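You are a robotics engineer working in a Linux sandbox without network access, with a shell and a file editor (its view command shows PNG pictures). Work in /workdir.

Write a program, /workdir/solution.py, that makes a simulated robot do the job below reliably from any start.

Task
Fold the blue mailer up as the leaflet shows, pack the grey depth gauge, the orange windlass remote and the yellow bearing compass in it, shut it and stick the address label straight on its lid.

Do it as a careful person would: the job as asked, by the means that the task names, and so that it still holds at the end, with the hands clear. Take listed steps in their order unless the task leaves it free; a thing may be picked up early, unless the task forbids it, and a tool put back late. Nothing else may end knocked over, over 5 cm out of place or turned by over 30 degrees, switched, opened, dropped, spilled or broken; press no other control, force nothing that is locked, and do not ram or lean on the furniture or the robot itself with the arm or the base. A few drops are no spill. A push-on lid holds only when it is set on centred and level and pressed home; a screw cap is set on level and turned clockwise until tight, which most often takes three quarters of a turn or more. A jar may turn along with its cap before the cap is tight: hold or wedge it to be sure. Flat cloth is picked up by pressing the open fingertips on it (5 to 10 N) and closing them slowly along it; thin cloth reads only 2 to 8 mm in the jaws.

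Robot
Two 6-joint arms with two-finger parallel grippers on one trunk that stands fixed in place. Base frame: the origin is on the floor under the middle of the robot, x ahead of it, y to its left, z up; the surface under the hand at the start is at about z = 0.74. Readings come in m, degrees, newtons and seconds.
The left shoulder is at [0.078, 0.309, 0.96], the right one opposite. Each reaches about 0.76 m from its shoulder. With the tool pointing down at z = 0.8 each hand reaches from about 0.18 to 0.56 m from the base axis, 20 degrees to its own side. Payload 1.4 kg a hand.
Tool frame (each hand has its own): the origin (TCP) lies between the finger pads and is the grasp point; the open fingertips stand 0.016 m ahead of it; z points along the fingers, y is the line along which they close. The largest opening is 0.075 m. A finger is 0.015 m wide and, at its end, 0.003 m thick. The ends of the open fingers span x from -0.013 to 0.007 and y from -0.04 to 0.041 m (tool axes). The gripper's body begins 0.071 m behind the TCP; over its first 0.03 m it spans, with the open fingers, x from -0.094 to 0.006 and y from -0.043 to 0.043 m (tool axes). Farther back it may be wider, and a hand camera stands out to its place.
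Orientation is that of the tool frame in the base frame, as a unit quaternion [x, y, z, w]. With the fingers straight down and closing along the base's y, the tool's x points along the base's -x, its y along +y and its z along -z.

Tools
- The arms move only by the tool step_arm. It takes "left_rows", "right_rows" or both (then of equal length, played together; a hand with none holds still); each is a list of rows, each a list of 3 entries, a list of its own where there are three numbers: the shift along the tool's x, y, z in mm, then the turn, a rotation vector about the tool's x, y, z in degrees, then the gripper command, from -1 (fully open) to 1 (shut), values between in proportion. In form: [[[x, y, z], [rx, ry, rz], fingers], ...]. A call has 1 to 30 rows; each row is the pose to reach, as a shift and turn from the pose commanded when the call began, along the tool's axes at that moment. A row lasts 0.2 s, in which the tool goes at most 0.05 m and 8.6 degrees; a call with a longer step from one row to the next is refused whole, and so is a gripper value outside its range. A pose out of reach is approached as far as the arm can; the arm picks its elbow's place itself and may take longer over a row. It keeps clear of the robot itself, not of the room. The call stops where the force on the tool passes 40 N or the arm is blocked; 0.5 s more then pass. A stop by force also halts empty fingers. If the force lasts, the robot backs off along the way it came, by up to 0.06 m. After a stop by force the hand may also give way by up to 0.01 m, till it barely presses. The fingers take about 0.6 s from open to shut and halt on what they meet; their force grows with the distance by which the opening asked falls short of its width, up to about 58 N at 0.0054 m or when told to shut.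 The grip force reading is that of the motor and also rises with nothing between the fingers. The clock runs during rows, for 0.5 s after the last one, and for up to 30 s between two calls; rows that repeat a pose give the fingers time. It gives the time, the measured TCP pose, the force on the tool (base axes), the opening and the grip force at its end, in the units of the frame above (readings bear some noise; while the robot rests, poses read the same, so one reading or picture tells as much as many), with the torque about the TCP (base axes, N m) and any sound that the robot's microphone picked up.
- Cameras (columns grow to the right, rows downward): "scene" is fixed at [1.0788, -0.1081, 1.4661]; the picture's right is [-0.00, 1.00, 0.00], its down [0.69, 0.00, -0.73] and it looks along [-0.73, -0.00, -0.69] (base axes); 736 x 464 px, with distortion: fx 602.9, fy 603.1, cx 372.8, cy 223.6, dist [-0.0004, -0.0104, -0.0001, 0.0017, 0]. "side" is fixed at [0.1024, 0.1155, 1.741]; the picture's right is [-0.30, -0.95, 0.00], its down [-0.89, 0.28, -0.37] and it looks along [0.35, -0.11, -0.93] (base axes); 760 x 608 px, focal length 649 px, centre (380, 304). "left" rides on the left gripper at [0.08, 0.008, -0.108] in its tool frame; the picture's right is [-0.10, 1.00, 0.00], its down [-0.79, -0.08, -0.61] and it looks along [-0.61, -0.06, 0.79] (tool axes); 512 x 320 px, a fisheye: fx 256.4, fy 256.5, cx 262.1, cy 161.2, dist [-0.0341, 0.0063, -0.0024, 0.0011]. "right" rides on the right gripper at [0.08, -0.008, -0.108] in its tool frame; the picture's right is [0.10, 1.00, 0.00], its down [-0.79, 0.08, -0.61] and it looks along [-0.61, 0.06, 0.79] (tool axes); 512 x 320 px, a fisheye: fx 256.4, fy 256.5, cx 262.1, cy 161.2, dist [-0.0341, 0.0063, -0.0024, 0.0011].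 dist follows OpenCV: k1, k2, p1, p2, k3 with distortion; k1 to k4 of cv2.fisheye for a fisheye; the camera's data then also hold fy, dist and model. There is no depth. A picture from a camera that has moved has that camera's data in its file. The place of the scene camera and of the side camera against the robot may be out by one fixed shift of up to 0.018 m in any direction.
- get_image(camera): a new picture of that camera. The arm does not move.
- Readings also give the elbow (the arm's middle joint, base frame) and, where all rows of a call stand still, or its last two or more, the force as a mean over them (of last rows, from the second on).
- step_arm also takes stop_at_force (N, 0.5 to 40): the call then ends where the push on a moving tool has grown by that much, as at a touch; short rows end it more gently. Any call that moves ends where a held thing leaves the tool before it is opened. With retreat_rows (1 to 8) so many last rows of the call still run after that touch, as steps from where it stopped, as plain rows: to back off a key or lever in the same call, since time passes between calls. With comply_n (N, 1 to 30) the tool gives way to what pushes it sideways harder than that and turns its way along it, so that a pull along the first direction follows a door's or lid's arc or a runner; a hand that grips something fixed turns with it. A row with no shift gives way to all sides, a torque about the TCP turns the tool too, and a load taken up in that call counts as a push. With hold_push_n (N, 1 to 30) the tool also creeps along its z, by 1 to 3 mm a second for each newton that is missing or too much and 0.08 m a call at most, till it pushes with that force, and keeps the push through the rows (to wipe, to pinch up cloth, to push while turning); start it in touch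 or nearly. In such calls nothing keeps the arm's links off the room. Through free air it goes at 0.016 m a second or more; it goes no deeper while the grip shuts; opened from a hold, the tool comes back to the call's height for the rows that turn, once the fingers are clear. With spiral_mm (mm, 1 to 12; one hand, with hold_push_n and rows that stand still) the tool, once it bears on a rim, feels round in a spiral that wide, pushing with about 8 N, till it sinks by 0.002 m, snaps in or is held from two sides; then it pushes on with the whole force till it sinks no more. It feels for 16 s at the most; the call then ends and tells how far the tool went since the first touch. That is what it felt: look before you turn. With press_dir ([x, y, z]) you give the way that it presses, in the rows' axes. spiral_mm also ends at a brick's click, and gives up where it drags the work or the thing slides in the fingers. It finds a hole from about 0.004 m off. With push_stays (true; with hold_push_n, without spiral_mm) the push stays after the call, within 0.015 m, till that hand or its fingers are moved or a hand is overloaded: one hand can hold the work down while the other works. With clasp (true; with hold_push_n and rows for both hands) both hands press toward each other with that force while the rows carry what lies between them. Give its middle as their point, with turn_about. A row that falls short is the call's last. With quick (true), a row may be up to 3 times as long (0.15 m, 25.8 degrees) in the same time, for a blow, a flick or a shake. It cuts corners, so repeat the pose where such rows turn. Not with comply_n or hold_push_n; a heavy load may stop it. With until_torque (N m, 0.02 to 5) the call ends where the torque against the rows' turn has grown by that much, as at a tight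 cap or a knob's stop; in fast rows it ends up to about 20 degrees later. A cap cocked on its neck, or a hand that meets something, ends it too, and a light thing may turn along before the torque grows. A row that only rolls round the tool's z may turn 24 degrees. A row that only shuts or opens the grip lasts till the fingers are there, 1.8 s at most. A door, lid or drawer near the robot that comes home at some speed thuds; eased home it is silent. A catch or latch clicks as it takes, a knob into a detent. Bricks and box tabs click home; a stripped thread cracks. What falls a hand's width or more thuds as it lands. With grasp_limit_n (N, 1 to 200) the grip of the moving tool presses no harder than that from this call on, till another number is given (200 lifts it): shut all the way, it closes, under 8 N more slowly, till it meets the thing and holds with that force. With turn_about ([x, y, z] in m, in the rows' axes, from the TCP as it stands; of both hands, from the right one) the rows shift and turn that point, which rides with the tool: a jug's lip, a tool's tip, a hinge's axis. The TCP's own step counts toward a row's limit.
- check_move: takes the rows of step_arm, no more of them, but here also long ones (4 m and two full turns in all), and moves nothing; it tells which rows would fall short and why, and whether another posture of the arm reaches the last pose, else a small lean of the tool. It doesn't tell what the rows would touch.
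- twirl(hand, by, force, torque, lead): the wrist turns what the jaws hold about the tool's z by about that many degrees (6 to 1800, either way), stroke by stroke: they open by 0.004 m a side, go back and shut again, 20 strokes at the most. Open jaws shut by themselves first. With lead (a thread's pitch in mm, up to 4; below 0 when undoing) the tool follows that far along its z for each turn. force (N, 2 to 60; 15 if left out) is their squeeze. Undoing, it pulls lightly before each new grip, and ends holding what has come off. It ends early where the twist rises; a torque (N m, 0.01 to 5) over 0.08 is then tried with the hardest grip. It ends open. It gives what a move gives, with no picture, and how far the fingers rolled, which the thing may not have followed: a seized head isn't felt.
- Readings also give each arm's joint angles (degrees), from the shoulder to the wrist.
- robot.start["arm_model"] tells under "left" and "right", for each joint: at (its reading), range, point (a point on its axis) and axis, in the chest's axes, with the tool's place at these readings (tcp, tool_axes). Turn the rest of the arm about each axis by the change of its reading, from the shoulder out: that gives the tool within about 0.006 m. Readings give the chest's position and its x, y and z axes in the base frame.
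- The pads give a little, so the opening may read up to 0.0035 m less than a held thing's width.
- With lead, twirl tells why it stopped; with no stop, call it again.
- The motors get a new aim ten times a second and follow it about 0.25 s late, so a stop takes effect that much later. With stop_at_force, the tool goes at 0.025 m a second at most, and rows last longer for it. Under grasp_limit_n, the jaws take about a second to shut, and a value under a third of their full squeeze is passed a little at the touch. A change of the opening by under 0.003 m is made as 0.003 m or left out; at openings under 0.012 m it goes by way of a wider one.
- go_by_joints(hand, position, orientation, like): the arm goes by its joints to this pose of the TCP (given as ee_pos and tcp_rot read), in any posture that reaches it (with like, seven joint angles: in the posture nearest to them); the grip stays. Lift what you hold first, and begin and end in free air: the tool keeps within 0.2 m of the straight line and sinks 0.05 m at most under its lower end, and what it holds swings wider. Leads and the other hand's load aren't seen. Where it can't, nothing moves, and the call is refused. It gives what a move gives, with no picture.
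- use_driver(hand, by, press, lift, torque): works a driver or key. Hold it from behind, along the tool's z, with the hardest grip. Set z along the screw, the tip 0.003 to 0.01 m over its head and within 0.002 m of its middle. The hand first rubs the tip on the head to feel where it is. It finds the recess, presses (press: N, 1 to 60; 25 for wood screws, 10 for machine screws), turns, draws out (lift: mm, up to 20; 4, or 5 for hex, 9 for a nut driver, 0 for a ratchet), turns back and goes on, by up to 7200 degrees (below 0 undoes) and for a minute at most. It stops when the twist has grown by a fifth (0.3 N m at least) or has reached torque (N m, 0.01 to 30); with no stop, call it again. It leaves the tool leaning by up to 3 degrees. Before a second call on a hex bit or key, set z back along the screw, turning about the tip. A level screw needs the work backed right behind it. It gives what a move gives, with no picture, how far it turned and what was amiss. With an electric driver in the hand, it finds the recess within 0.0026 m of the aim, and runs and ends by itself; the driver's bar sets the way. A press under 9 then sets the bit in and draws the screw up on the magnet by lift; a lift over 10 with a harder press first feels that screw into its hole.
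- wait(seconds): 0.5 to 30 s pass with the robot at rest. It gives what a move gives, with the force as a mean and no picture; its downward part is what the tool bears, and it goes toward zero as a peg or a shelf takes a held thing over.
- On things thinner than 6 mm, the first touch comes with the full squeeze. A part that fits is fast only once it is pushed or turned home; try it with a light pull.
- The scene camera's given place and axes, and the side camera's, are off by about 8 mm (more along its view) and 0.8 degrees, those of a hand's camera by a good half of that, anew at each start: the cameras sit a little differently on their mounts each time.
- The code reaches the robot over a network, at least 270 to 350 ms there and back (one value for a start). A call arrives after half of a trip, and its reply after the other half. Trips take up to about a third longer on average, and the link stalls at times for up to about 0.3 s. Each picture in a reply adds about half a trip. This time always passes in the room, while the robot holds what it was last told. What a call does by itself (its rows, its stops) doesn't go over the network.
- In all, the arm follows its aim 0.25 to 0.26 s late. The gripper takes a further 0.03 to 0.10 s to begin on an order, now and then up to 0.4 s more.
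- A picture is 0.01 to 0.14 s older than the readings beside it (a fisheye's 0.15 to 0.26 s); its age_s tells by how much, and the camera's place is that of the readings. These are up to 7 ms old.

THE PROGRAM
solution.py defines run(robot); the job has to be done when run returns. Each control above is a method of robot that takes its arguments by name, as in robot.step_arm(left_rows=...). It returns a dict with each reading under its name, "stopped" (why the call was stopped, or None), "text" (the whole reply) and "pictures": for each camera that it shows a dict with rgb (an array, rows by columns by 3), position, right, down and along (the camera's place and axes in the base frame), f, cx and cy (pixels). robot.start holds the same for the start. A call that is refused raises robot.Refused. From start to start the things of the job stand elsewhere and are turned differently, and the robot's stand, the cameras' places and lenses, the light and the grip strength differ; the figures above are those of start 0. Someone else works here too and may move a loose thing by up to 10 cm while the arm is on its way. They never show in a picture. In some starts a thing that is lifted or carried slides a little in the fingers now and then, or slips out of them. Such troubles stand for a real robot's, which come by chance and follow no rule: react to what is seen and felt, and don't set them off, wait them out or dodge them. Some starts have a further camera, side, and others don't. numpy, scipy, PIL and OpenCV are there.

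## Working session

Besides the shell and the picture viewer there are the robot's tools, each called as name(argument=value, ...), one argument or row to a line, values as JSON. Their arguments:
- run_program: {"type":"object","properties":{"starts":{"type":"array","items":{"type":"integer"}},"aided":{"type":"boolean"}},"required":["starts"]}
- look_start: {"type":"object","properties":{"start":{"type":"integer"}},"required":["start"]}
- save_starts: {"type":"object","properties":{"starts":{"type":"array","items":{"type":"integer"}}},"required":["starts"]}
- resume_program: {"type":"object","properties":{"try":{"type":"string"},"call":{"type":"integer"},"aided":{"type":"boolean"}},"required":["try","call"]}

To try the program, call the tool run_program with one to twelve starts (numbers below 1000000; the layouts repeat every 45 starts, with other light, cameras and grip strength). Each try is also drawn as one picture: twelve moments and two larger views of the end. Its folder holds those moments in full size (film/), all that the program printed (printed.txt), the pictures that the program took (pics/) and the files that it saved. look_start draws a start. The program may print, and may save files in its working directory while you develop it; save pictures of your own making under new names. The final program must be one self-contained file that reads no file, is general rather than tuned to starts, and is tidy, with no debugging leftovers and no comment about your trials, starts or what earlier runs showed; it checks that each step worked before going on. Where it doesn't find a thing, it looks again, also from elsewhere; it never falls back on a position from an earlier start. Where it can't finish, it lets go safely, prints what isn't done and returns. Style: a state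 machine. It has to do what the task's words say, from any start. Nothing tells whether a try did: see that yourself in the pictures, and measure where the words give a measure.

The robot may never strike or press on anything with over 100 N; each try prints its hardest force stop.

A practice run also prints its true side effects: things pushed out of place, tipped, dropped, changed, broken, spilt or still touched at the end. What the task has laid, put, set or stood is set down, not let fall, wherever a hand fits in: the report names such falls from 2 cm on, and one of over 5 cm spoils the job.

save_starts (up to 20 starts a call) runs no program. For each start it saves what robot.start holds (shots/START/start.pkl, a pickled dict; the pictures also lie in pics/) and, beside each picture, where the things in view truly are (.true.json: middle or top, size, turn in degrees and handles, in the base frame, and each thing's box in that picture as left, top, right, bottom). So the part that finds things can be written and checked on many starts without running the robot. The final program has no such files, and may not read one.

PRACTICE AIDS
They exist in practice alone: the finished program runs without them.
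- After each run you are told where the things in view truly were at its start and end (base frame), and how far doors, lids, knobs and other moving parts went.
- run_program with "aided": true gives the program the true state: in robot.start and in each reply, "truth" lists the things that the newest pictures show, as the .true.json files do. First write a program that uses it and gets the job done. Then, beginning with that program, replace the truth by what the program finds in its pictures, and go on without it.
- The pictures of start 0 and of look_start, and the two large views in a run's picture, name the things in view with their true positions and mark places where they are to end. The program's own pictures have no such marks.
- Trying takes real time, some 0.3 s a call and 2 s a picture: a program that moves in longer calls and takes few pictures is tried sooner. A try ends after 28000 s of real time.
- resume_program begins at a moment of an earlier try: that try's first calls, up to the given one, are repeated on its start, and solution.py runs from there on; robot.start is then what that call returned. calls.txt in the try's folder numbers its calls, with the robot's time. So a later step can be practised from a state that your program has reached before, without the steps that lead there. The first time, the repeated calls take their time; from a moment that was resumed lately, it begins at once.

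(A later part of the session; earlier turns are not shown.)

```bash
cd /workdir/dev; cat p60_hands.py
```

```text
# ---------------------------------------------------------------- choosing hands and places, and doing the folds

ROOMY, TIGHT = 0.7, 0.45
EITHER = (-1, 1)
ANY_LEAN = [(-180, 180), (-50, 50), (-45, 45)]
BACK_EAR_GRIP = [(0.08, 0.115), (0.02, 0.047), (-90, 120), EITHER]
WALL_GRIP = [(-0.042, 0.03), (0.022, 0.045), (-46, 46), EITHER]
FRONT_GRIP = [(-0.08, 0.08), (0.022, 0.04), (-46, 46), EITHER]
ROLL = [(-0.018, 0.018), (0.012, 0.02), (-40, 40), (10, 60), (-40, 40), (-46, 20), (-0.042, -0.015)]


def card_balls(mailer):
    """The mailer's cut edges as balls in its own frame."""
    index = np.flatnonzero(SAMPLE_CUT & ~SAMPLE_SLIT)[::2]
    points = carry(mailer.at(np.eye(4)).frames()[SAMPLE_PANEL[index]], vector(*SAMPLE_PLACE[index].T, CARD / 2))
    return vector(*points.T, CARD / 2)


def hands_for(name):
    """Both hands, first the one on that panel's side."""
    return ('left', 'right') if name.startswith('left') else ('right', 'left')


def either(hands, build, bounds):
    """The options to do one errand with one of these hands."""
    return [[Errand(hand, build, bounds)] for hand in hands]


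class Hands(Workplace):
    """Plans manoeuvres and carries them out.

    An option is a list of errands: the first is to be done now, the others must be possible at the same place.
    """

    def __init__(self, robot):
        super().__init__(robot)
        self.wish = None        # the spot where the mailer had best lie
        self.locked = []        # the side walls whose tabs are home
        self.unsure = {}        # ranges of the folds that were worked on and are not yet measured
        self.letting_go = None  # the hand that holds the mailer, and its steps to leave it
        self.carrier = None     # the hand that carries an item or the label

    def bearing_down(self, press=15):
        """Makes the errands on which the other hand could hold the mailer still for a worker."""
        def hold(worker):
            folds = [step.card.folds for step in worker().steps][::-2]

            def states():
                return [self.mailer] + [self.mailer.folded(state) for state in folds[::-1]]

            hand = OTHER[worker.hand]
            if not self.locked:
                return [Errand(hand, lambda *p: bear_down(states(), press, *p),
                               [(-0.05, 0.06 if self.mailer.folds['back'] > 3 else 0.24), (-0.16, 0.16), (-180, 180), (-40, 40)])]
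            side = hand if hand in self.locked else self.locked[0]
            return [Errand(hand, lambda *p: wall_grip(states(), side, 12, *p), WALL_GRIP),
                    Errand(hand, lambda *p: wall_grip(states(), 'front', 10, *p), FRONT_GRIP)][:len(self.locked)]
        return hold

    def roomiest(self, errands, other):
        """The plan for the first of the errands that has room, else the best one."""
        plans = []
        for errand in errands:
            plans.append(self.plan(errand, other))
            if plans[-1].margin > ROOMY:
                break
        return max(plans, key=lambda plan: plan.margin)

    def choose(self, options, hold=None):
        """The least margin, the errand and the helper's errand of the first option that has room, else of the best."""
        best = (-np.inf,)
        for errand, *others in options:
            worker, helper = self.plan(errand, None if hold else self.parked(OTHER[errand.hand])), None
            margin = min([worker.margin] + [self.plan(other).margin for other in others if worker.margin > 0])
            if hold and margin > 0:
                helper = self.roomiest(hold(worker), self.sweep(worker))
                if helper.margin < min(margin, ROOMY):
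                    worker = self.plan(errand, self.sweep(helper))
                    helper = self.roomiest(hold(worker), self.sweep(worker))
                margin = min(margin, worker.margin, helper.margin)
            best = max(best, (margin, worker, helper), key=lambda choice: choice[0])
            if margin > ROOMY:
                break
        return best

    def station(self, errands):
        """The errands' least margin with the mailer at the spot that suits them best, and that spot."""
        balls, back = card_balls(self.mailer), inverse(self.mailer.place)
        cuts = np.cumsum([3] + [len(errand.bounds) for errand in errands[:-1]])

        def margins(tries):
            spots, *numbers = np.split(tries, cuts, 1)
            places = on_table(spots)
            return np.column_stack([self.room.gaps(moved_balls(places, balls)).min(1) / 0.008] + [
                self.margins(errand.hand, errand.build(*own.T), None, places @ back) for errand, own in zip(errands, numbers)])

        bounds = [(0.26, 0.44), (self.wish[1] - 0.12, self.wish[1] + 0.1), (-35, 30)]
        best = optimise(lambda tries: merit(margins(tries), -size((tries[:, :3] - self.wish) / (0.15, 0.5, 80))),
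                        *zip(*bounds + [bound for errand in errands for bound in errand.bounds]), self.random, 360, 8)[0]
        return margins(best[None]).min(), best[:3]

    def way_to(self, spot):
        """Places through which the mailer can slide to a spot, or None."""
        balls, start, share = card_balls(self.mailer), spot_of(self.mailer.place), np.linspace(0, 1, 13)[:, None]

        def places(bends):
            bulge = bends[..., None, :3] * (1 - share) + bends[..., None, 3:] * share
            return on_table(start + share * (spot - start) + 4 * share * (1 - share) * bulge * (0.05, 0.05, 20))

        ends = self.room.gaps(moved_balls(on_table([start, spot]), balls)).min(1)
        wanted = np.minimum(0.006, np.minimum(ends[0] + 0.01 * share, ends[1] + 0.01 * (1 - share)))[:, 0]

        def lack(bends):
            return np.maximum(wanted - self.room.gaps(moved_balls(places(bends), balls)).min(-1), 0).max(-1)

        bends = np.zeros(6)
        if lack(bends) > 0.001:
            bends = optimise(lambda tries: -lack(tries) - 0.0005 * size(tries), [-1] * 6, [1] * 6, self.random, 60, 6)[0]
        return list(places(bends)[2::2]) if lack(bends) < 0.005 else None

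    def handles(self):
        """The standing flaps by which the mailer can be slid before it has a finished wall."""
        return [side + ' back ear' for side in ('right', 'left') if 65 < self.mailer.folds[side + ' back ear'] < 110]

    def slide(self, spot):
        """Slides the mailer to a spot, by a finished wall or else by a standing ear; tells whether it could."""
        way = self.way_to(spot)
        if way is None:
            return False

        def states():
            raised = [shift(0, 0, 0.002) @ place for place in [self.mailer.place] + way]
            return [self.mailer] + [self.mailer.at(place) for place in raised + way[-1:]]

        options = [option for side in self.locked for option in either(
            hands_for(side), lambda *p, side=side: wall_grip(states(), side, 0, *p), WALL_GRIP)]
        options = options or [option for name in self.handles() for option in either(
            hands_for(name), lambda *p, name=name: crank(self.mailer, name, [name], states(), [], 0, *p), BACK_EAR_GRIP)]
        margin, worker, _ = self.choose(options)
        if margin < 0.15:
            return False
        self.park(OTHER[worker.hand])
        steps = self.arrive(worker)
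        self.grasp(worker.hand, steps, 25)
        self.motion.move(worker.hand, steps['work'][:-1], speed=0.012, rate=3)
        self.motion.settle([worker.hand])
        self.mailer = steps['work'][-1].card
        self.motion.move(worker.hand, steps['work'][-1:] + steps['leave'], speed=0.015, slips=3)
        self.look(self.eyes.views(worker.hand, 'scene'), 0.007, 3)
        return True

    def prepare(self, options, hold=None):
        """Plans an errand and its helper, if need be after sliding the mailer to where there is room for them."""
        margin, worker, helper = self.choose(options, hold)
        if margin < TIGHT and (self.locked or self.handles()) and self.mailer.folds['lid'] < 60:
            stations = []
            for errands in options:
                stations.append(self.station(errands))
                if stations[-1][0] > ROOMY:
                    break
            for better, spot in sorted(stations, key=lambda station: -station[0]):
                if better > margin + 0.1 and self.slide(spot):
                    margin, worker, helper = self.choose(options, hold)
                    break
        if margin < 0.05:
            raise Setback('there is no room for the hands')
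        return worker, helper

    def arrive(self, errand, doubts=(), held=None):
        """Takes a hand to the start of its errand, looks at the mailer again, and gives the manoeuvre."""
        first, before = errand()['hover'][0], self.mailer.place
        self.travel(errand.hand, first.pose, first.told, held)
        self.look(self.eyes.views(errand.hand, 'scene'), doubts=doubts)
        way, angle = apart(before, self.mailer.place)
        if way > 0.012 or angle > 5:
            raise Setback('the mailer has moved')
        steps = errand()
        self.motion.move(errand.hand, steps['hover'])
        self.motion.settle([errand.hand])
        return steps

    def grasp(self, hand, steps, force, thinnest=0.001):
        self.motion.move(hand, steps['enter'], speed=0.012)
        if steps['shut']:
            self.motion.move(hand, steps['shut'], grasp_limit_n=force)
            if self.arms[hand].opening < thinnest:
                raise Setback('the fingers hold nothing')

    def begin(self, options, hold=None, doubts=()):
        """Plans one of the options, sets the helper on if it has one, and takes the worker to its start."""
        worker, helper = self.prepare(options, hold)
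        self.park(worker.hand if helper else OTHER[worker.hand])
        if helper:
            steps = self.arrive(helper)
            self.grasp(helper.hand, steps, 25)
            self.motion.move(helper.hand, steps['work'][-1], speed=0.008)
            self.letting_go = helper.hand, steps['leave']
        return worker, self.arrive(worker, doubts)

    def let_go(self):
        if self.letting_go:
            (hand, steps), self.letting_go = self.letting_go, None
            self.motion.move(hand, steps, speed=0.015, slips=3)

    def verify(self, hand, expected):
        """Lets go of the mailer and measures the folds that were worked on."""
        self.mailer = self.mailer.folded(expected)
        self.let_go()
        self.measure((hand, OTHER[hand]), self.unsure)
        self.unsure = {}

    def withdraw(self, hand):
        """Frees a hand from whatever it was doing."""
        arm, card = self.arms[hand], self.mailer.frames()
        pose, squeezing = arm.pose, arm.grip < arm.opening - 0.0008
        opening = min(arm.opening + 0.018, OPEN) if squeezing else arm.opening

        def margin(tool):
            posture = Posture(arm, arm.true.solve(tool)[0], opening)
            return min(self.room.margins(posture, card, self.posture(OTHER[hand])).min(), 1.3)

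        if squeezing or arm.load.any() or margin(pose) < 1.3:
            ways = [unit(Z * up - pose[:3, 2]) for up in (0, 0.6, 3)]
            away = max((shift(*(0.045 * way)) @ pose for way in ways), key=margin)
            arm.resync()
            self.motion.move(hand, [Step(pose, opening)] * 2 + [Step(away, opening)], speed=0.012, slips=3)

    def recover(self):
        """After a setback: takes the hands away and looks how things stand."""
        if self.mailer is None:
            return
        helper, self.letting_go = self.letting_go and self.letting_go[0], None
        free = sorted((hand for hand in SIDE if hand != self.carrier), key=lambda hand: hand == helper)
        for hand in free:
            self.withdraw(hand)
        for hand in free:
            self.park(hand)
        if self.eyes.calibrated:
            middle = carry(self.mailer.place, 0.03 * Z)
            self.look([self.behold(free[self.random.integers(len(free))], middle), self.eyes.view('scene')], 0.01, 4,
                      ranges=self.unsure)
            self.measure(free, self.unsure)
            self.unsure = {}

    def pinch(self, name, along):
        """Creases a flat flap, so that its edge stands off the table."""
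        worker, steps = self.begin(self.pinching(name, along))
        hand, rest = worker.hand, self.mailer.folds[name]
        self.unsure = {name: (0, 40)}
        self.motion.move(hand, steps['land'], speed=0.006)
        self.motion.move(hand, steps['squeeze'], grasp_limit_n=8)
        self.motion.move(hand, steps['lift'], grasp_limit_n=8, rate=3)
        caught = self.arms[hand].opening > 1.5 * steps['lift'][0].told
        self.motion.wait(10 if caught else 0.5)
        self.motion.move(hand, steps['leave'], grasp_limit_n=200, slips=3)
        self.verify(hand, {name: 0.6 * (rest + worker.numbers[3]) - 7 if caught else rest})

    def pinching(self, name, along):
        return either(hands_for(name), lambda *p: edge_pinch(self.mailer, name, *p), [along, EITHER, (-35, 35), (31, 50)])

    def push_over(self, name, along, top, press):
        """Pushes a creased flap far over, so that it springs back to upright."""
        def states():
            angles = [angle for angle in (35, 55, 75, 95, 115, 130, 139) if self.mailer.folds[name] + 5 < angle < top - 3]
            return [self.mailer] + [self.mailer.folded({name: angle}) for angle in angles + [top, 0.595 * top]]

        worker, steps = self.begin(either(hands_for(name), lambda *p: push(states(), name, *p), [along, (0.016, 0.022)] + 2 * ANY_LEAN),
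                                   self.bearing_down(press), {name: 3})
        hand, ears = worker.hand, [side + ' front ear' for side in SIDE if name == 'front']
        self.unsure = {name: (0, 105)} | dict.fromkeys(ears, (-25, -5))
        self.motion.move(hand, steps['enter'], speed=0.012)
        boost = self.motion.bear(hand, steps['fold'], speed=0.008)
        self.motion.follow({hand: [steps['fold'][-1].boosted(boost)]}, speed=0.008)
        self.motion.wait(12)
        self.motion.move(hand, [step.boosted(min(boost, 1)) for step in steps['leave']], speed=0.015)
        self.verify(hand, {name: 0.595 * top} | dict.fromkeys(ears, -14))

    def cranking(self, name, crease, tops, bounds, hands, end=None, gap=0.022):
        """The options to crank a crease by a flap. A flap that leads another crease is held a little farther in,
        because card that is bent back does not spring back."""
        def build(top, *grip):
            mailer = self.mailer.folded({name: self.mailer.folds[name] + 7 * (name != crease)})
            return stroke(mailer, name, crease, top, springs_to(top) if end is None else end, 5 * (name != crease), *grip, gap=gap)

        return [option for top in tops for option in either(hands, lambda *p, top=top: build(top, *p), bounds)]

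    def crank_over(self, crease, options, doubts, force=200):
        worker, steps = self.begin(options, self.bearing_down(), doubts)
        hand, top = worker.hand, steps['work'][-1].card.folds[crease]
        self.grasp(hand, steps, force)
        self.unsure = {crease: (-20, 110)}
        self.motion.move(hand, steps['work'])
        self.motion.wait(10)
        self.motion.move(hand, steps['ease'] + steps['leave'], speed=0.02, slips=3)
        self.verify(hand, {crease: top if top < self.mailer.folds[crease] else max(0.59 * top - 2, self.mailer.folds[crease])})

    def squeeze_over(self, name, top):
        """Folds a wing far over against the lid, so that it springs back to square."""
        def build(*p):
            return squeeze([self.mailer] + bending(self.mailer, {name: top}, {name: springs_to(top)}), name, *p)

        worker, steps = self.begin(either(hands_for(name), build, [(0.185, 0.215), (0.04, 0.048), (-75, 75), (0, 25), EITHER]),
                                   self.bearing_down(), {name: 3, 'lid': 3})
        hand, count = worker.hand, 1 + int(np.argmax([step.card.folds[name] for step in steps['fold']]))
        self.unsure = {name: (30, 110)}
        self.motion.move(hand, steps['enter'], speed=0.012)
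        self.motion.move(hand, steps['fold'][:count], speed=0.008, slips=3, grasp_limit_n=200)
        self.motion.wait(10)
        self.motion.move(hand, steps['fold'][count:] + steps['leave'], speed=0.012, slips=3)
        self.verify(hand, {name: 0.58 * top})

    def rolling(self, side, folds=()):
        return Errand(side, lambda *p: roll(self.mailer.folded(dict(folds)), side, *p), ROLL)

    def roll_in(self, side, steps):
        """Rolls a side wall in and rocks the palm on it till its tabs click."""
        self.unsure = {side + ' outer': (0, 90), side + ' top': (0, 90), side + ' inner': (0, 122)}
        self.motion.move(side, steps['enter'], speed=0.012, grasp_limit_n=200)
        for part, speed in (('lift', 0.008), ('spread', 0.004), ('stand', 0.006)):
            self.motion.move(side, steps[part], speed=speed, slips=3)
        self.motion.wait(3)
        clicks = self.motion.clicks
        for part in ('over', 'down'):
            self.motion.move(side, steps[part], speed=0.004, slips=5)
        self.mailer = self.mailer.folded({side + ' outer': 90, side + ' top': 78, side + ' inner': 102})
        self.motion.move(side, steps['lean'], speed=0.008, rate=3, slips=5)
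        for step in steps['seat']:
            self.motion.move(side, step, speed=0.003, slips=5)
        for step in steps['rock']:
            if self.motion.clicks == clicks:
                self.motion.move(side, step, rate=1.5, slips=5)
        self.motion.move(side, steps['leave'], speed=0.015, slips=5)
        if self.motion.clicks == clicks:
            raise Setback(f'the tabs of the {side} wall did not click')
        self.locked.append(side)
        self.unsure = {}
        self.mailer = self.mailer.folded({side + ' front ear': 90, side + ' back ear': 90, 'front': 88.5, 'back': 89})
        self.let_go()
        self.look(self.eyes.views(*SIDE, 'scene'), 0.008, 4, {'lid': 3})
```

```bash
cd /workdir/dev; cat p70_job.py x_dev.py; cat lib.py tr.sh
```

```text
# ---------------------------------------------------------------- the job

LABELLING = [(-0.028, 0.028), (-100, 100), (0, 40), EITHER, EITHER, (8, 40)]


class Job(Hands):
    """The states of the job. Each either finds its work done or does one step of it, and names the next state."""

    def __init__(self, robot):
        super().__init__(robot)
        self.places = {}  # of the board, the leaflet, the label and the items that are not packed
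        self.packed, self.front_top = [], 148
        self.grip = None  # the tool's pose in the frame of what it carries

    def note(self, name, place):
        """Keeps a thing's place, and the hands away from it."""
        self.places[name] = place
        if name == 'board':
            foot = on_table(spot_of(place) - (0, 0, 180 * round(yaw_of(place) / 180)))
            self.places[name] = shift(0, 0, BOARD_TOP - TABLE) @ foot
            self.room.add(name, foot, (*BOARD.half, BOARD_TOP - TABLE))
            self.room.add('basket', foot @ shift(0.07, 0.25, 0), (0.23, 0.15, 0.1))
        elif name == 'leaflet':
            self.room.add(name, place @ shift(-0.003, 0, 0) @ LEAFLET_BOX, (0.1, 0.23, 0.16))
        elif name == 'label':
            self.room.add('feeder', on_table(spot_of(place @ shift(FEEDER[0], 0, 0))), (0.06, 0.06, FEEDER_TOP - TABLE))
            self.room.add(name, place, (*LABEL.half, 0.001))
        else:
            self.room.add(name, place, (*ITEMS[name].half, ITEMS[name].height))

    def ground_at(self, place):
        """The level and the shades of what an item would lie on there."""
        if (abs(carry(inverse(self.places['board']), place[:3, 3])[:2]) < BOARD.half).all():
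            return BOARD_TOP, ('green',)
        if depth_inside('floor', carry(inverse(self.mailer.place), place[:3, 3])) > 0:
            return TABLE + CARD, ('blue',)
        return TABLE, GROUND

    def sight(self, name, views):
        """Looks for a thing where it was, and then everywhere; tells whether the views show it."""
        shape, level = {'board': (BOARD, BOARD_TOP), 'label': (LABEL, FEEDER_TOP)}.get(name) or (ITEMS[name], BOARD_TOP)
        for place in [self.places[name], None] if name in self.places else [None]:
            place, other = search(views, shape, level)[0] if place is None else place.copy(), None
            if name in ITEMS:
                place[2, 3], other = self.ground_at(place)
            place, match = refine(views, shape, place, (0.01, 0.01, 10), self.random, card=self.mailer.frames(),
                                  other=('dark', 'wood') if name == 'label' else other)
            if match > 0.42:
                self.note(name, place)
                return True
        return False

    def seek_out(self, name, hand):
        """Looks for a thing from near by, and if need be from other places."""
        for wander in (0, 0.04, 0.1, 0.2):
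            point = self.places[name][:3, 3] + wander * unit(self.random.normal(size=3) * (1, 1, 0))
            if self.sight(name, [self.behold(hand, point)] + (self.eyes.views(*self.eyes.fixed) if wander else [])):
                return
        raise Setback(f'the {name} is not to be seen')

    def approach(self, name, errand):
        """Takes a hand to the start of its errand at a loose thing, looks at that again, and gives the manoeuvre."""
        first, before = errand()['hover'][0], self.places[name]
        self.travel(errand.hand, first.pose, first.told)
        seen = self.sight(name, self.eyes.views(errand.hand, 'scene'))
        way, angle = apart(before, self.places[name])
        if not seen or way > 0.012 or angle > 10:
            raise Setback(f'the {name} is not where it was')
        self.room.remove(name)
        steps = errand()
        self.motion.move(errand.hand, steps['hover'])
        self.motion.settle([errand.hand])
        return steps

    def survey(self):
        self.find_blank()
        self.calibrate()
        return 'find the things'

    def find_things(self):
        middle = self.mailer.place[:3, 3]
        near = [self.behold(hand, middle + (0.17, 0.22 * s, 0), unit(2 * X - Z)) for hand, s in SIDE.items()]
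        views = self.look(near + self.eyes.views(*self.eyes.fixed)).views
        leaflet, score = search(views[:2], LEAFLET, TABLE, 0.003, 2, yaws=(-14, 15),
                                region=(middle[0] + 0.22, middle[0] + 0.55, middle[1] - 0.45, middle[1] + 0.45))
        if score > 0.45:
            self.note('leaflet', leaflet)
        for name in ('board', 'label', *ITEMS):
            if not self.sight(name, views):
                raise Setback(f'the {name} is not to be seen')
        self.wish = vector(0.385, min(self.places['board'][1, 3] - 0.34, -0.06), 5)
        return 'crease the flaps'

    def crease_flaps(self):
        """Creases the inner walls, so that a finger fits under them, and stands the back ears up."""
        folds = self.mailer.folds
        inners = [side + ' inner' for side in SIDE if folds[side + ' inner'] < 9]
        ears = sorted((side + ' back ear' for side in ('right', 'left') if folds[side + ' back ear'] < 76), key=lambda name: -folds[name])
        for name in inners:
            if not ears or (folds[ears[0]] < 6 and self.choose(self.pinching(name, (-0.012, 0.012)))[0] > TIGHT):
                self.pinch(name, (-0.012, 0.012))
                return 'crease the flaps'
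        if not ears:
            return 'lift the back'
        if folds[ears[0]] < 6:
            self.pinch(max(ears, key=lambda name: min(self.choose(self.pinching(name, (0.075, 0.104)))[0], ROOMY)), (0.075, 0.104))
        else:
            self.push_over(ears[0], (0.075, 0.104), 148, 15)
        return 'crease the flaps'

    def hoisting(self, tops, end=None):
        return [option for top in tops for side in ('right', 'left')
                for option in self.cranking(side + ' back ear', 'back', [top], BACK_EAR_GRIP, [side], end)]

    def lift_back(self):
        """Creases the back wall, which lifts the lid off the table."""
        back = self.mailer.folds['back']
        if back > 35:
            return 'fold the front'
        self.crank_over('back', self.hoisting([78] if back > 18 else [78, 58]), dict.fromkeys(['back'] + self.handles(), 3))
        return 'lift the back'

    def fold_front(self):
        front = self.mailer.folds['front']
        if front > 85.5:
            return 'fold the ears'
        if front < 6:
            self.pinch('front', (-0.085, 0.085))
        else:
            self.front_top = min(self.front_top + (88 - front) / 0.6, 156) if front > 70 else 148
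            self.push_over('front', (-0.085, 0.085), self.front_top, 21)
        return 'fold the front'

    def fold_ears(self):
        for name in [side + part for part in (' front ear', ' back ear') for side in ('right', 'left')]:
            angle, along = self.mailer.folds[name], (-0.112, -0.085) if 'front' in name else (0.085, 0.112)
            if not 76 < angle < 97:
                options = self.cranking(name, name, [147 if angle < 90 else 86], [along, (0.02, 0.045), (-130, 130), EITHER],
                                        hands_for(name), 85)
                self.crank_over(name, options, {name: 3}, 25)
                return 'fold the ears'
        return 'lock the first wall'

    def lock_first_wall(self):
        """One hand raises the back wall by its ear and holds it, while the other rolls the far side wall in."""
        if self.locked:
            return 'lock the second wall'
        options = [[hoist, self.rolling(OTHER[hoist.hand], {'back': 90})] for hoist, in self.hoisting([92], 92)]
        worker, steps = self.begin(options, self.bearing_down(), dict.fromkeys(['back'] + self.handles(), 3))
        hand, side, last = worker.hand, OTHER[worker.hand], steps['work'][-1]
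        self.grasp(hand, steps, 200)
        self.unsure = {'back': (30, 90)}
        self.motion.move(hand, steps['work'])
        self.motion.move(hand, [Step(last.pose, CARD, -8 * Z, told=0, moment=last.moment)] * 2)
        self.mailer = self.mailer.folded({'back': 89})
        self.let_go()
        self.letting_go = hand, steps['leave']
        self.look(self.eyes.views(side, 'scene'), doubts={'back': 3, 'lid': 3})
        if self.mailer.folds['back'] < 84:
            raise Setback('the back wall is not upright')
        roller = self.plan(self.rolling(side), self.posture(hand))
        if roller.margin < 0.05:
            raise Setback('there is no room to roll the side wall in')
        self.roll_in(side, self.arrive(roller, {side + ' inner': 3}))
        return 'lock the first wall'

    def lock_second_wall(self):
        self.wish = vector(0.37, min(self.places['board'][1, 3] - 0.23, 0), 0)
        if len(self.locked) == 2:
            return 'fetch an item'
        side = OTHER[self.locked[0]]
        self.roll_in(side, self.begin([[self.rolling(side)]], self.bearing_down(), {side + ' inner': 3})[1])
        return 'lock the second wall'

    @property
    def item(self):
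        """The item that is to be packed next."""
        return next((name for name in ITEMS if name not in self.packed), None)

    def laying(self, grip, cant, spin):
        shape = ITEMS[self.item]
        slot = self.mailer.place @ shift(*SLOTS[self.item], CARD) @ frame(turn(Z, spin if shape.turns == 1 else 90 + 90 * sign(spin)))
        return lay(self.mailer, shape, slot, grip, cant)

    def fetch_item(self):
        name = self.item
        if name is None:
            return 'fold the lid flaps'
        self.park('right')
        self.seek_out(name, 'left')
        self.room.remove(name)
        shape, round_one = ITEMS[name], ITEMS[name].turns == 1
        along = 0.4 * shape.half[0] * (not round_one)
        bounds = [(-along, along), (-45, 45), EITHER, (-180, 180) if round_one else (-32, 32), (-8, 8)]

        def taking(place, *p):
            return take(self.mailer, shape, place, item_grip(shape, *p[:3]), *p[3:])

        def packing(*p):
            return fetching(taking(self.places[name], *p[:5]), self.laying(item_grip(shape, *p[:3]), *p[5:]))

        def nudging(*p):
            after, steps = nudge(self.mailer, shape, self.places[name], *p[:6])
            steps.margins = [self.room.gaps(moved_balls(shift(0, 0, 0.02) @ after, item_balls(shape) - (0, 0, 0.009, 0))).min(-1) / 0.004 + 1]
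            return fetching(steps, taking(after, *p[6:]))

        if self.choose(either(SIDE, lambda *p: taking(self.places[name], *p), bounds))[0] < 0.3:
            pusher = self.plan(Errand('left', nudging, [(0, 3.99), (-0.75, 0.75), (0.015, 0.04)] + ANY_LEAN + bounds), self.parked('right'))
            if pusher.margin > 0.05:
                steps = self.approach(name, pusher)
                self.motion.move('left', steps['enter'] + steps['work'] + steps['leave'], speed=0.006)
                self.note(name, nudge(self.mailer, shape, self.places[name], *pusher.numbers[:6])[0])
                return 'fetch an item'
        worker = self.prepare(either(SIDE, packing, bounds + [(-12, 12), (-180, 180)]))[0]
        self.park(OTHER[worker.hand])
        steps = self.approach(name, worker)
        self.grasp(worker.hand, steps, 25, 2 * shape.half[1] - 0.008)
        self.carrier, self.grip = worker.hand, item_grip(shape, *worker.numbers[:3])
        self.motion.move(worker.hand, steps['lift'], speed=0.015)
        return 'lay the item'

    def lay_item(self):
        name, hand = self.item, self.carrier
        shape = ITEMS[name]
        if self.arms[hand].opening < 2 * shape.half[1] - 0.008:
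            self.carrier = None
            print(f'The {name} has slipped out of the fingers.')
            return 'fetch an item'
        self.park(OTHER[hand])
        worker = self.plan(Errand(hand, lambda *p: self.laying(self.grip, *p), [(-12, 12), (-180, 180)]), self.posture(OTHER[hand]))
        steps = self.arrive(worker, held=moved_balls(inverse(self.grip), item_balls(shape)))
        self.motion.move(hand, steps['lower'], speed=0.012)
        self.carrier, self.places[name] = None, steps['lower'][-1].pose @ inverse(self.grip)
        self.motion.move(hand, steps['leave'], speed=0.012, slips=3)
        self.places[name] = shift(0, 0, CARD) @ on_table(spot_of(self.places[name]))
        if not self.sight(name, self.eyes.views(hand)):
            self.seek_out(name, hand)
        if self.ground_at(self.places[name])[1] == ('blue',):
            self.room.remove(name)
            self.packed.append(name)
        return 'fetch an item'

    def fold_lid_flaps(self):
        folds = self.mailer.folds
        for name in ('right wing', 'left wing'):
            if folds[name] < 35:
                options = self.cranking(name, name, (110, 98), [(0.15, 0.235), (0.015, 0.048), (-100, 100), EITHER], [name.split()[0]], gap=0.018)
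                self.crank_over(name, options, {name: 3, 'lid': 3})
                return 'fold the lid flaps'
            if folds[name] < 83:
                self.squeeze_over(name, 158)
                return 'fold the lid flaps'
        if folds['tuck'] > 36:
            return 'shut the lid'
        options = self.cranking('tuck', 'tuck', (90, 80), [(-0.08, 0.08), (0.012, 0.05), (-110, 110), EITHER], SIDE, gap=0.018)
        self.crank_over('tuck', options, {'tuck': 3, 'lid': 3})
        return 'fold the lid flaps'

    def labelling(self):
        def build(across, askew, pitch, flip, about, slope):
            shut = self.mailer.folded({'lid': 90, 'tuck': 90})
            steps = fetching(peel(shut, self.places['label'], across, askew, pitch, flip),
                             apply_label(shut, label_grip(across, askew, pitch, flip), pitch, about, slope))
            steps.liking = steps.liking - (pitch / 50) ** 2 - (askew / 150) ** 2
            return steps

        self.room.remove('label')
        return Errand('right', build, LABELLING)

    def shut_lid(self):
        """One hand leads the tuck behind the front wall, while the other bears on the lid and then presses it home."""
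        if self.mailer.folds['lid'] > 83:
            return 'peel the label'

        def steadying(worker):
            return [Errand(OTHER[worker.hand], lambda *p: steady(self.mailer, *p),
                           [(worker.numbers[0] - 0.015, worker.numbers[0] + 0.015), (-180, 180), (-45, 45), (-45, 45)])]

        options = either(SIDE, lambda *p: lead_tuck(self.mailer, *p), [(-0.03, 0.03), (-15, 25), (25, 65), (-35, 35), EITHER])
        worker, helper = self.prepare([option + [self.labelling()] for option in options], steadying)
        hand, other = worker.hand, helper.hand
        self.park(other)
        steps = self.arrive(worker, {'tuck': 3, 'lid': 3})
        start, ready = self.mailer, helper()['hover'][0]
        self.unsure = {'lid': (0, 92), 'tuck': (40, 100)}
        self.motion.move(hand, steps['enter'], speed=0.012)
        self.motion.move(hand, steps['tip'], speed=0.008)
        self.mailer = steps['tip'][-1].card
        self.travel(other, ready.pose, 0)
        self.look(self.eyes.views(*SIDE, 'scene'), 0.006, 2, {'lid': 4, 'tuck': 4})
        self.mailer = start.at(self.mailer.place)
        steps, holds = worker(), helper()
        self.mailer = holds['lead'][-1].card
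        self.motion.move(other, holds['hover'] + holds['enter'], speed=0.01)
        self.motion.follow({hand: steps['lead'], other: holds['lead']}, speed=0.005)
        self.motion.play({hand: steps['leave'], other: holds['hold']}, speed=0.005)
        self.motion.move(other, holds['press'], speed=0.005)
        self.motion.wait(10)
        self.motion.move(other, holds['leave'], speed=0.008)
        self.mailer, self.unsure = holds['leave'][-1].card, {'lid': (50, 92)}
        self.park(other)
        self.verify(hand, {})
        return 'shut the lid'

    def peel_label(self):
        self.park('left')
        self.seek_out('label', 'right')
        worker = self.prepare([[self.labelling()]])[0]
        steps = self.approach('label', worker)
        self.motion.move('right', steps['enter'], speed=0.01)
        self.motion.settle(['right'])
        self.motion.move('right', steps['shut'], grasp_limit_n=200)
        self.motion.move('right', steps['lift'], speed=0.006)
        self.carrier, self.grip = 'right', worker.numbers[:4]
        return 'lay the label'

    def lay_label(self):
        pitch = self.grip[2]
        worker = self.plan(Errand('right', lambda *p: apply_label(self.mailer, label_grip(*self.grip), pitch, *p), LABELLING[4:]),
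                           self.posture('left'))
        held = moved_balls(inverse(label_point(-pitch) @ label_grip(*self.grip)), vector([0, 0.03, 0.03], [0, -0.02, 0.02], 0, 0.015))
        self.travel('right', shift(0, 0, 0.04) @ worker()['hover'][0].pose, 0, held, settle=False)
        self.look([self.behold('left', carry(self.mailer.place, LABEL_SPOT), -Y), self.eyes.view('scene')])
        steps = worker()
        self.motion.move('right', steps['hover'])
        self.motion.settle(['right'])
        self.motion.move('right', steps['lower'], speed=0.006)
        self.carrier = None
        self.motion.move('right', [step for step in steps['leave'] for _ in range(2)], speed=0.006, slips=3)
        return 'press the label'

    def press_label(self):
        self.park('left')
        spot = self.mailer.place @ shift(*LABEL_SPOT)
        views = self.look([self.behold('right', spot[:3, 3]), self.eyes.view('scene')]).views
        place, match = refine(views, LABEL, self.mailer.place @ shift(*LABEL_SPOT), (0.02, 0.02, 15), self.random, other=('blue',))
        if match < 0.42:
            raise Setback('the label is not on the lid')
        on_lid = inverse(self.mailer.place) @ place
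        worker, steps = self.begin(either(('right', 'left'), lambda *p: dab(self.mailer, self.mailer.place @ on_lid, *p), [EITHER, (-30, 30)]))
        self.motion.move(worker.hand, steps['work'] + steps['leave'], speed=0.012)
        self.unsure = {'lid': (50, 92)}
        self.verify(worker.hand, {})
        return 'clear away'

    def clear_away(self):
        for hand in SIDE:
            self.park(hand)
        return 'done'


# state: (what it does, how often it may be entered)
STATES = {
    'survey': (Job.survey, 4),
    'find the things': (Job.find_things, 4),
    'crease the flaps': (Job.crease_flaps, 18),
    'lift the back': (Job.lift_back, 8),
    'fold the front': (Job.fold_front, 10),
    'fold the ears': (Job.fold_ears, 10),
    'lock the first wall': (Job.lock_first_wall, 6),
    'lock the second wall': (Job.lock_second_wall, 6),
    'fetch an item': (Job.fetch_item, 20),
    'lay the item': (Job.lay_item, 12),
    'fold the lid flaps': (Job.fold_lid_flaps, 14),
    'shut the lid': (Job.shut_lid, 6),
    'peel the label': (Job.peel_label, 5),
    'lay the label': (Job.lay_label, 4),
    'press the label': (Job.press_label, 4),
    'clear away': (Job.clear_away, 3),
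}


# ---- development harness
import pickle, glob, os, time, traceback, collections
np.set_printoptions(precision=3,suppress=True,linewidth=200)
SHORT=lambda n:n.replace('blue mailer ','').replace('lid wing','wing').replace('wall top','top').replace(' wall','').replace('lid tuck','tuck').replace('tuck flap','tuck')
ABB=lambda k:k.replace('right ','R').replace('left ','L').replace(' ear','E').replace('front','fr').replace('back','bk')
class Spy:
    def __init__(s,robot,n=0): s.r=robot; s.n=n; s.truth={}; s.log=[]; s.job=None; s.fresh={}
    def __getattr__(s,k):
        a=getattr(s.r,k)
        if k in('start','Refused') or not callable(a): return a
        def f(**kw):
            try: r=a(**kw)
            finally: s.n+=1
            if k=='get_image':
                for t in r.get('truth') or []: s.truth[t['name']]=t; s.fresh[t['name']]=s.n
                s.log.append(dict(n=s.n,cam=kw['camera'],truth=r.get('truth'),state=freeze(s.job)))
            elif r.get('stopped') or any(w in r.get('text','') for w in('out of reach','sound','click','heard')): P('  !!',s.n,r.get('stopped'),[l[:150] for l in r['text'].split('\n') if not l.startswith(('left_','right_','chest','time','stopped'))])
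            return r
        return f
LINES=[]
def P(*a): LINES.append(' '.join(str(x) for x in a))
def freeze(j):
    def plain(o):
        if isinstance(o,dict): return {k:plain(v) for k,v in o.items() if k not in('robot','pictures','truth','arm_model','random','letting_go','step')}
        if isinstance(o,(list,tuple)): return type(o)(plain(v) for v in o)
        if type(o).__name__=='View': return dict(__cls='View',**{k:v for k,v in o.__dict__.items() if k in('size','focal','centre','fisheye','dist','nominal','camera')})
        if type(o).__name__ in('Arm','Motion','Eyes','Room','Mailer','Linkage') or o is j: return dict(__cls=type(o).__name__,**plain({k:v for k,v in o.__dict__.items() if not(k=='arms' and o is not j)}))
        if isinstance(o,np.ndarray): return o.copy()
        return o
    return plain(j)
def thaw(d,robot,cls=None):
    def build(o):
        if isinstance(o,dict) and '__cls' in o:
            x=object.__new__((cls or Dev) if o is d else globals()[o['__cls']]); x.__dict__.update({k:build(v) for k,v in o.items() if k!='__cls'}); return x
        if isinstance(o,dict): return {k:build(v) for k,v in o.items()}
        if isinstance(o,(list,tuple)): return type(o)(build(v) for v in o)
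        return o.copy() if isinstance(o,np.ndarray) else o
    j=build(d)
    for a in j.arms.values(): a.step=None
    for v in getattr(j.eyes,'last',{}).values(): v.mask=np.zeros(v.size[::-1],np.uint8)
    j.motion.arms=j.eyes.arms=j.arms; j.motion.robot=j.eyes.robot=robot; j.random=np.random.default_rng(1); j.letting_go=None
    for k,v in DEFAULTS.items(): j.__dict__.setdefault(k,copy.copy(v))
    return j
DEFAULTS={}
def true_folds(j): return {SHORT(t['name']):t['now'] for t in j.motion.robot.truth.values() if 'now' in t}
def brief(F): return ' '.join('%s=%.0f'%(ABB(k),v) for k,v in F.items() if abs(v)>=1.5 and not 88.5<v<91.5 or k in('lid',) and abs(v)>1.5)
def errs(j):
    T=true_folds(j); F=j.motion.robot.fresh
    return ' '.join('%s %.0f/%.0f'%(ABB(k),j.mailer.folds[k],v) for k,v in T.items() if abs(v-j.mailer.folds[k])>2.5 and k.split()[-1] not in('top',) and not(k.split()[0] in j.locked and 'inner' in k))
def tr(j,n):
    t=j.motion.robot.truth.get({'label':'address label'}.get(n,n))
    return '%s yaw %.0f tilt %.0f'%(t['centre'],t['yaw'],t['tilt']) if t else '-'
def sp(p): return '(%.3f %.3f %.0f)'%tuple(p)
class Dev(Job):
    def choose(s,options,hold=None):
        t=time.process_time(); r=super().choose(options,hold)
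        P('  choose %.1f'%r[0],r[1].hand[0],r[1].numbers.round(3).tolist(),s.margins(r[1].hand,r[1].build(*r[1].numbers[:,None]))[0].round(1) if r[0]<.7 else '',*(('help %.1f'%r[2].margin,r[2].numbers.round(2).tolist()) if r[2] else ()),'%.0fs'%(time.process_time()-t)); return r
    def station(s,errands):
        t=time.process_time(); r=super().station(errands); P('  station %.1f'%r[0],sp(r[1]),errands[0].hand[0],'%.0fs'%(time.process_time()-t)); return r
    def slide(s,spot):
        r=super().slide(spot); P('  slide',r,sp(spot),'->',sp(spot_of(s.mailer.place))); return r
    def look(s,views,*a,**k):
        f=super().look(views,*a,**k); R=k.get('ranges') or {}
        P('  ',s.motion.robot.n,'look',''.join(v.camera[0] for v in views),'q%.2f'%f.quality,sp(spot_of(s.mailer.place)),' '.join('%s=%.0f%s'%(ABB(n),f.mailer.folds[n],'' if f.shows(n) else '?') for n in R),'|',errs(s)); return f
    def sight(s,name,views):
        r=super().sight(name,views); P('  ',s.motion.robot.n,'sight',name.split()[-1],r,'%.2f'%MATCH[0],sp(spot_of(s.places[name])) if r else '',tr(s,name)); return r
    def grasp(s,hand,steps,*a):
        try: super().grasp(hand,steps,*a)
        finally:
            if steps['shut']: P('  ',s.motion.robot.n,'grasp',hand[0],'%.1f'%(1000*s.arms[hand].opening))
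MATCH=[0]; _refine=refine
def refine(*a,**k):
    r=_refine(*a,**k); MATCH[0]=r[1]; return r
_wait=Motion.wait
def _spy_wait(s,seconds):
    _wait(s,seconds)
    if seconds>=3 and isinstance(s.robot,Spy) and PEEK:
        j=s.robot.job; j.eyes.view('scene'); T=true_folds(j)
        P('  ',s.robot.n,'held',' '.join('%s=%.1f'%(ABB(n),T.get(n,-99)) for n in j.unsure),' '.join('%s op %.1f lag %.1f F %s'%(h[0],1000*a.opening,1000*apart(a.pose,a.meant)[0],a.force.round()) for h,a in s.arms.items() if a.load.any()))
Motion.wait=_spy_wait; PEEK=True
def stored(run,n): return pickle.load(open(glob.glob('/workdir/runs/%s*/cp.pkl'%run)[0],'rb'))[n]
def drive(robot,resume=None,until='done',cls=None,patience=99,state=None):
    spy=Spy(robot); cps={}
    if resume:
        first,d=stored(*resume); spy.n=resume[1]; j=thaw(d,spy,cls); state=state or first
    else: j=(cls or Dev)(spy); state='survey'
    spy.job=j; visits=collections.Counter(); hurt=False; sets=[]; times=[]
    try:
        while state not in('done',until) and visits[state]<STATES[state][1] and len(sets)<=patience:
            visits[state]+=1
            try:
                if hurt: j.recover(); hurt=False
                cps[spy.n]=(state,freeze(j)); P('#',spy.n,state,'t%.0f cpu%.0f'%(j.motion.reply['time'],time.process_time()),'|',brief(true_folds(j)))
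                state=getattr(j,STATES[state][0].__name__)()
            except Setback as e:
                w=[f.name for f in traceback.extract_tb(e.__traceback__)][1:]; P('  SETBACK',spy.n,e,'/'.join(w)); hurt=True; sets.append('%d %s: %s'%(spy.n,state,str(e)[:70]))
        if not hurt: cps[spy.n]=(state,freeze(j))
    except Exception: P(traceback.format_exc()); print(traceback.format_exc()[-900:])
    finally:
        if type(robot).__name__!='Nobody':
            pickle.dump(cps,open('cp.pkl','wb')); pickle.dump(spy.log,open('log.pkl','wb')); open('trace.txt','w').write('\n'.join(LINES)+'\n')
            print('END',state,spy.n,'t%.0f cpu%.0f'%(j.motion.reply['time'],time.process_time()),brief(true_folds(j))); print('\n'.join(sets[:8]))
    return j,state,sets
from util import *
import time
for f in sorted(glob.glob('/workdir/dev/p[0-7][0-9]_*.py'))+['/workdir/dev/x_dev.py']: exec(compile(open(f).read(),f,'exec'))
def true_mailer(T):
    m=[t for t in T if t['name']=='blue mailer'][0]
    return Mailer(frame(turn(Z,m['yaw']+90),(m['centre'][0],m['centre'][1],0.74)),{SHORT(t['name']):t['now'] for t in T if 'now' in t})
def overlay(view,mailer,scale=1,im=None):
    im=cv2.resize(view.rgb,None,fx=scale,fy=scale,interpolation=cv2.INTER_CUBIC) if im is None else im
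    i,p,o,b=visible_edges(view,mailer.frames())
    for a,bb in zip((view.project(p)+0.5)*scale-0.5,b): cv2.circle(im,tuple(int(v) for v in a.round()),0 if scale<2 else 1,(255,0,255) if bb else (255,255,0),-1)
    return im
def tile(ims,n,name='a'):
    h=max(i.shape[0] for i in ims); w=max(i.shape[1] for i in ims)
    ims=[np.pad(i,((0,h-i.shape[0]),(0,w-i.shape[1]),(0,0))) for i in ims]
    while len(ims)%n: ims.append(0*ims[0])
    save(name,np.vstack([np.hstack(ims[j:j+n]) for j in range(0,len(ims),n)]))
def draw(steps,axes=(0,2),scale=1100,W=300,H=330,centre=(0.02,0.13),every=1):
    ims=[]
    for s in steps[::every]:
        if s.card is None: continue
        im=np.full((H,W,3),255,np.uint8); B=inverse(s.card.place)
        px=lambda p:np.stack([(p[...,axes[0]]-centre[0])*scale+W/2,H/2-(p[...,axes[1]]-centre[1])*scale],-1).round().astype(np.int32)
        for n,m in zip(NAMES,s.card.frames()):
            o=PANELS[n][3]; cv2.polylines(im,[px(carry(B@m,vector(o[:,0],o[:,1],CARD/2)))],True,(0,0,255) if n in s.touch else(160,160,220),1)
        for b in moved_balls(B@s.pose,SHUT_HAND+scaled(JAW,s.opening)[...,None]*(0,.5,0,0)): cv2.circle(im,tuple(int(v) for v in px(b)),max(1,int(b[3]*scale)),(60,60,60),1)
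        a=carry(B,s.at); cv2.line(im,tuple(int(v) for v in px(a)),tuple(int(v) for v in px(a+turned(B,s.force)*0.01)),(255,0,0),2)
        cv2.putText(im,'%.0f'%(1000*s.opening),(3,14),0,0.5,(0,0,0),1); ims.append(im)
    return ims
def folder(run): return glob.glob('/workdir/runs/%s*'%run)[0]
class Replay:
    start={}; truth={}; fresh={}; n=0
    def __init__(s,pics): s.pics=pics
    def get_image(s,camera): return dict(pictures={camera:s.pics[camera]})
def logs(run):
    L=pickle.load(open(folder(run)+'/log.pkl','rb'))
    for l in L: l['run']=run
    return L
def picture(l): return l.get('pic') or loadpic(glob.glob('%s/pics/%03d_%s.png'%(folder(l['run']),l['n'],l['cam']))[0])
def replay(l):
    j=thaw(l['state'],Replay({l['cam']:picture(l)})); j.eyes.__dict__.setdefault('last',{}); return j,j.eyes.view(l['cam'])
def worst(j,h,M,n=3,other=None):
    a=j.arms[h]; R=[]
    for part,steps in M.parts.items():
        for k,s in enumerate(steps):
            if s.card is None: continue
            q=a.true.solve(s.pose)[0]; Q=Posture(a,q[None],np.array([s.opening]),s.yielding(a.true.frames(q))[None]); m=j.room.margins(Q,s.card.frames(),other,s.touch)[0]
            R.append((round(float(m.min()),2),part,k,m.round(1).tolist(),q.round().tolist()))
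    for r in sorted(R)[:n]: print('   ',*r)
#!/bin/bash
# tr.sh run start from to : compact trace
awk -v a=${3:-0} -v b=${4:-99999} '{n=($1=="#"||$1=="!!"||$1=="SETBACK")?$2:$1; if(n~/^[0-9]+$/)c=n+0; if(c>=a&&c<=b)print}' /workdir/runs/$1*_start$2/trace.txt | sed 's/; the commanded pose is now.*//; s/\["[a-z]* joints allow[^]]*\]", *//; s/ (the readings are from after the stop)//; s/stopped in //; s/  */ /g' | cut -c1-${W:-160}
```

```bash
cd /workdir/runs; ls 062_start3/pics | grep png | tr '\n' ' ' | cut -c1-1500; echo; head -40 062_start3/calls.txt | cut -c1-140; cat /workdir/dev/util.py; cat /workdir/dev/t37.py
```

```text
000_left.png 000_right.png 000_scene.png 000_side.png 001_scene.png 002_side.png 003_scene.png 006_left.png 007_right.png 010_left.png 011_right.png 013_left.png 015_right.png 018_left.png 019_right.png 021_left.png 022_right.png 025_left.png 026_right.png 029_left.png 030_right.png 033_left.png 034_right.png 038_scene.png 039_side.png 040_scene.png 041_side.png 042_scene.png 044_left.png 045_right.png 048_left.png 049_right.png 052_left.png 053_right.png 055_left.png 056_right.png 059_left.png 060_right.png 062_left.png 064_right.png 066_left.png 068_right.png 071_left.png 072_right.png 076_scene.png 077_side.png 078_scene.png 079_side.png 080_scene.png 082_left.png 083_right.png 086_left.png 087_right.png 089_left.png 090_right.png 093_left.png 094_right.png 096_left.png 097_right.png 100_left.png 101_right.png 103_left.png 104_right.png 107_left.png 108_right.png 112_scene.png 113_side.png 115_left.png 118_right.png 119_scene.png 120_side.png 125_left.png 126_scene.png 135_scene.png 137_left.png 138_scene.png 140_left.png 146_right.png 147_scene.png 155_scene.png 157_right.png 158_scene.png 160_right.png 165_left.png 166_scene.png 174_scene.png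 176_left.png 177_scene.png 181_right.png 182_scene.png 190_left.png 191_scene.png 206_scene.png 209_left.png 210_scene.png 216_right.png 217_scene.png 224_right.png 225_scene.png 227_right.png 228_scene.png 238_scene.png 240_right.png 241_scene.png 246_left.png 247_scene.png 258_right.png 259_scene.png 279_scene.png 282_right.png 28

1 0.2 s get_image
2 0.8 s get_image
3 2.0 s get_image
4 7.7 s step_arm
5 8.1 s get_image
6 8.6 s get_image
7 14.4 s step_arm
8 14.8 s get_image
9 15.3 s get_image
10 19.3 s step_arm
11 19.7 s get_image
12 20.2 s get_image
13 25.4 s step_arm
14 25.8 s get_image
15 26.3 s get_image
16 29.5 s step_arm
17 29.8 s get_image
18 30.3 s get_image
19 34.1 s step_arm
20 34.5 s get_image
21 35.0 s get_image
22 40.4 s step_arm
23 40.7 s get_image
24 41.2 s get_image
25 47.6 s step_arm
26 47.9 s get_image
27 48.4 s get_image
28 52.3 s step_arm
29 55.5 s step_arm
30 55.9 s get_image
31 56.4 s get_image
32 57.1 s get_image
33 57.6 s get_image
34 58.8 s get_image
35 62.7 s step_arm
36 63.1 s get_image
37 63.6 s get_image
38 68.4 s step_arm
39 68.8 s get_image
40 69.3 s get_image
import json,glob,pickle,os
import numpy as np, cv2
from scipy.spatial.transform import Rotation as Rot
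np.set_printoptions(precision=4,suppress=True,linewidth=200)
def truth(i):
    T={}
    for f in glob.glob(f'/workdir/shots/{i}/pics/*.true.json'):
        for t in json.load(open(f))['things']: T[t['name']]=t
    return T
def start(i): return pickle.load(open(f'/workdir/shots/{i}/start.pkl','rb'))
def loadpic(path):
    d=json.load(open(path[:-4]+'.json'))
    d={k:(np.array(v) if isinstance(v,list) else v) for k,v in d.items()}
    d['rgb']=cv2.imread(path)[:,:,::-1].copy()
    return d
def save(name,rgb): cv2.imwrite('/workdir/v/'+name+'.png',np.ascontiguousarray(rgb[:,:,::-1]) if rgb.ndim==3 else rgb)
def gam(im,g=0.6): return (255*(im/255.)**g).astype(np.uint8)
def proj(c,P):
    R=np.array([c['right'],c['down'],c['along']]); X=(np.asarray(P)-c['position'])@R.T
    fx=c['f']; fy=c.get('fy',fx); d=c.get('dist')
    if c.get('model')=='fisheye':
        r=np.hypot(X[...,0],X[...,1])+1e-12; t=np.arctan2(r,X[...,2]); t2=t*t
        s=t*(1+t2*(d[0]+t2*(d[1]+t2*(d[2]+t2*d[3]))))/r
        x,y=X[...,0]*s,X[...,1]*s
    else:
        x,y=X[...,0]/X[...,2],X[...,1]/X[...,2]
        if d is not None:
            r2=x*x+y*y; k=1+r2*(d[0]+r2*(d[1]+r2*d[4]))
            x,y=x*k+2*d[2]*x*y+d[3]*(r2+2*x*x), y*k+d[2]*(r2+2*y*y)+2*d[3]*x*y
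    return np.stack([fx*x+c['cx'],fy*y+c['cy']],-1)
from lib import *
PAL=np.array([(190,145,105),(60,160,90),(60,90,200),(0,200,200),(255,100,0),(255,255,0),(140,140,140),(30,30,30),(255,255,255),(255,0,255)],np.uint8)
ims=[]
for run,ns,name in (('062_start26',(37,),'orange windlass remote'),('062_start3',(657,683),'orange windlass remote')):
    L=logs(run)
    for n in ns:
        for l in [l for l in L if n-(5 if n<60 else 1)<=l['n']<=n][:3]:
            j,v=replay(l); t=truth(int(run.split('start')[1]))[name if n!=683 else 'yellow bearing compass']['centre']
            c=v.project(np.array(t)).round().astype(int); v.evidence((),()); r=50 if l['cam'] not in SIDE else 100
            for im in (v.rgb,PAL[v.shades]):
                im=np.pad(im,((200,200),(200,200),(0,0))); c=c.clip(-90,v.size+90); ims.append(cv2.resize(im[c[1]+200-r:c[1]+200+r,c[0]+200-r:c[0]+200+r],(240,240),interpolation=cv2.INTER_NEAREST))
tile(ims,6)
```

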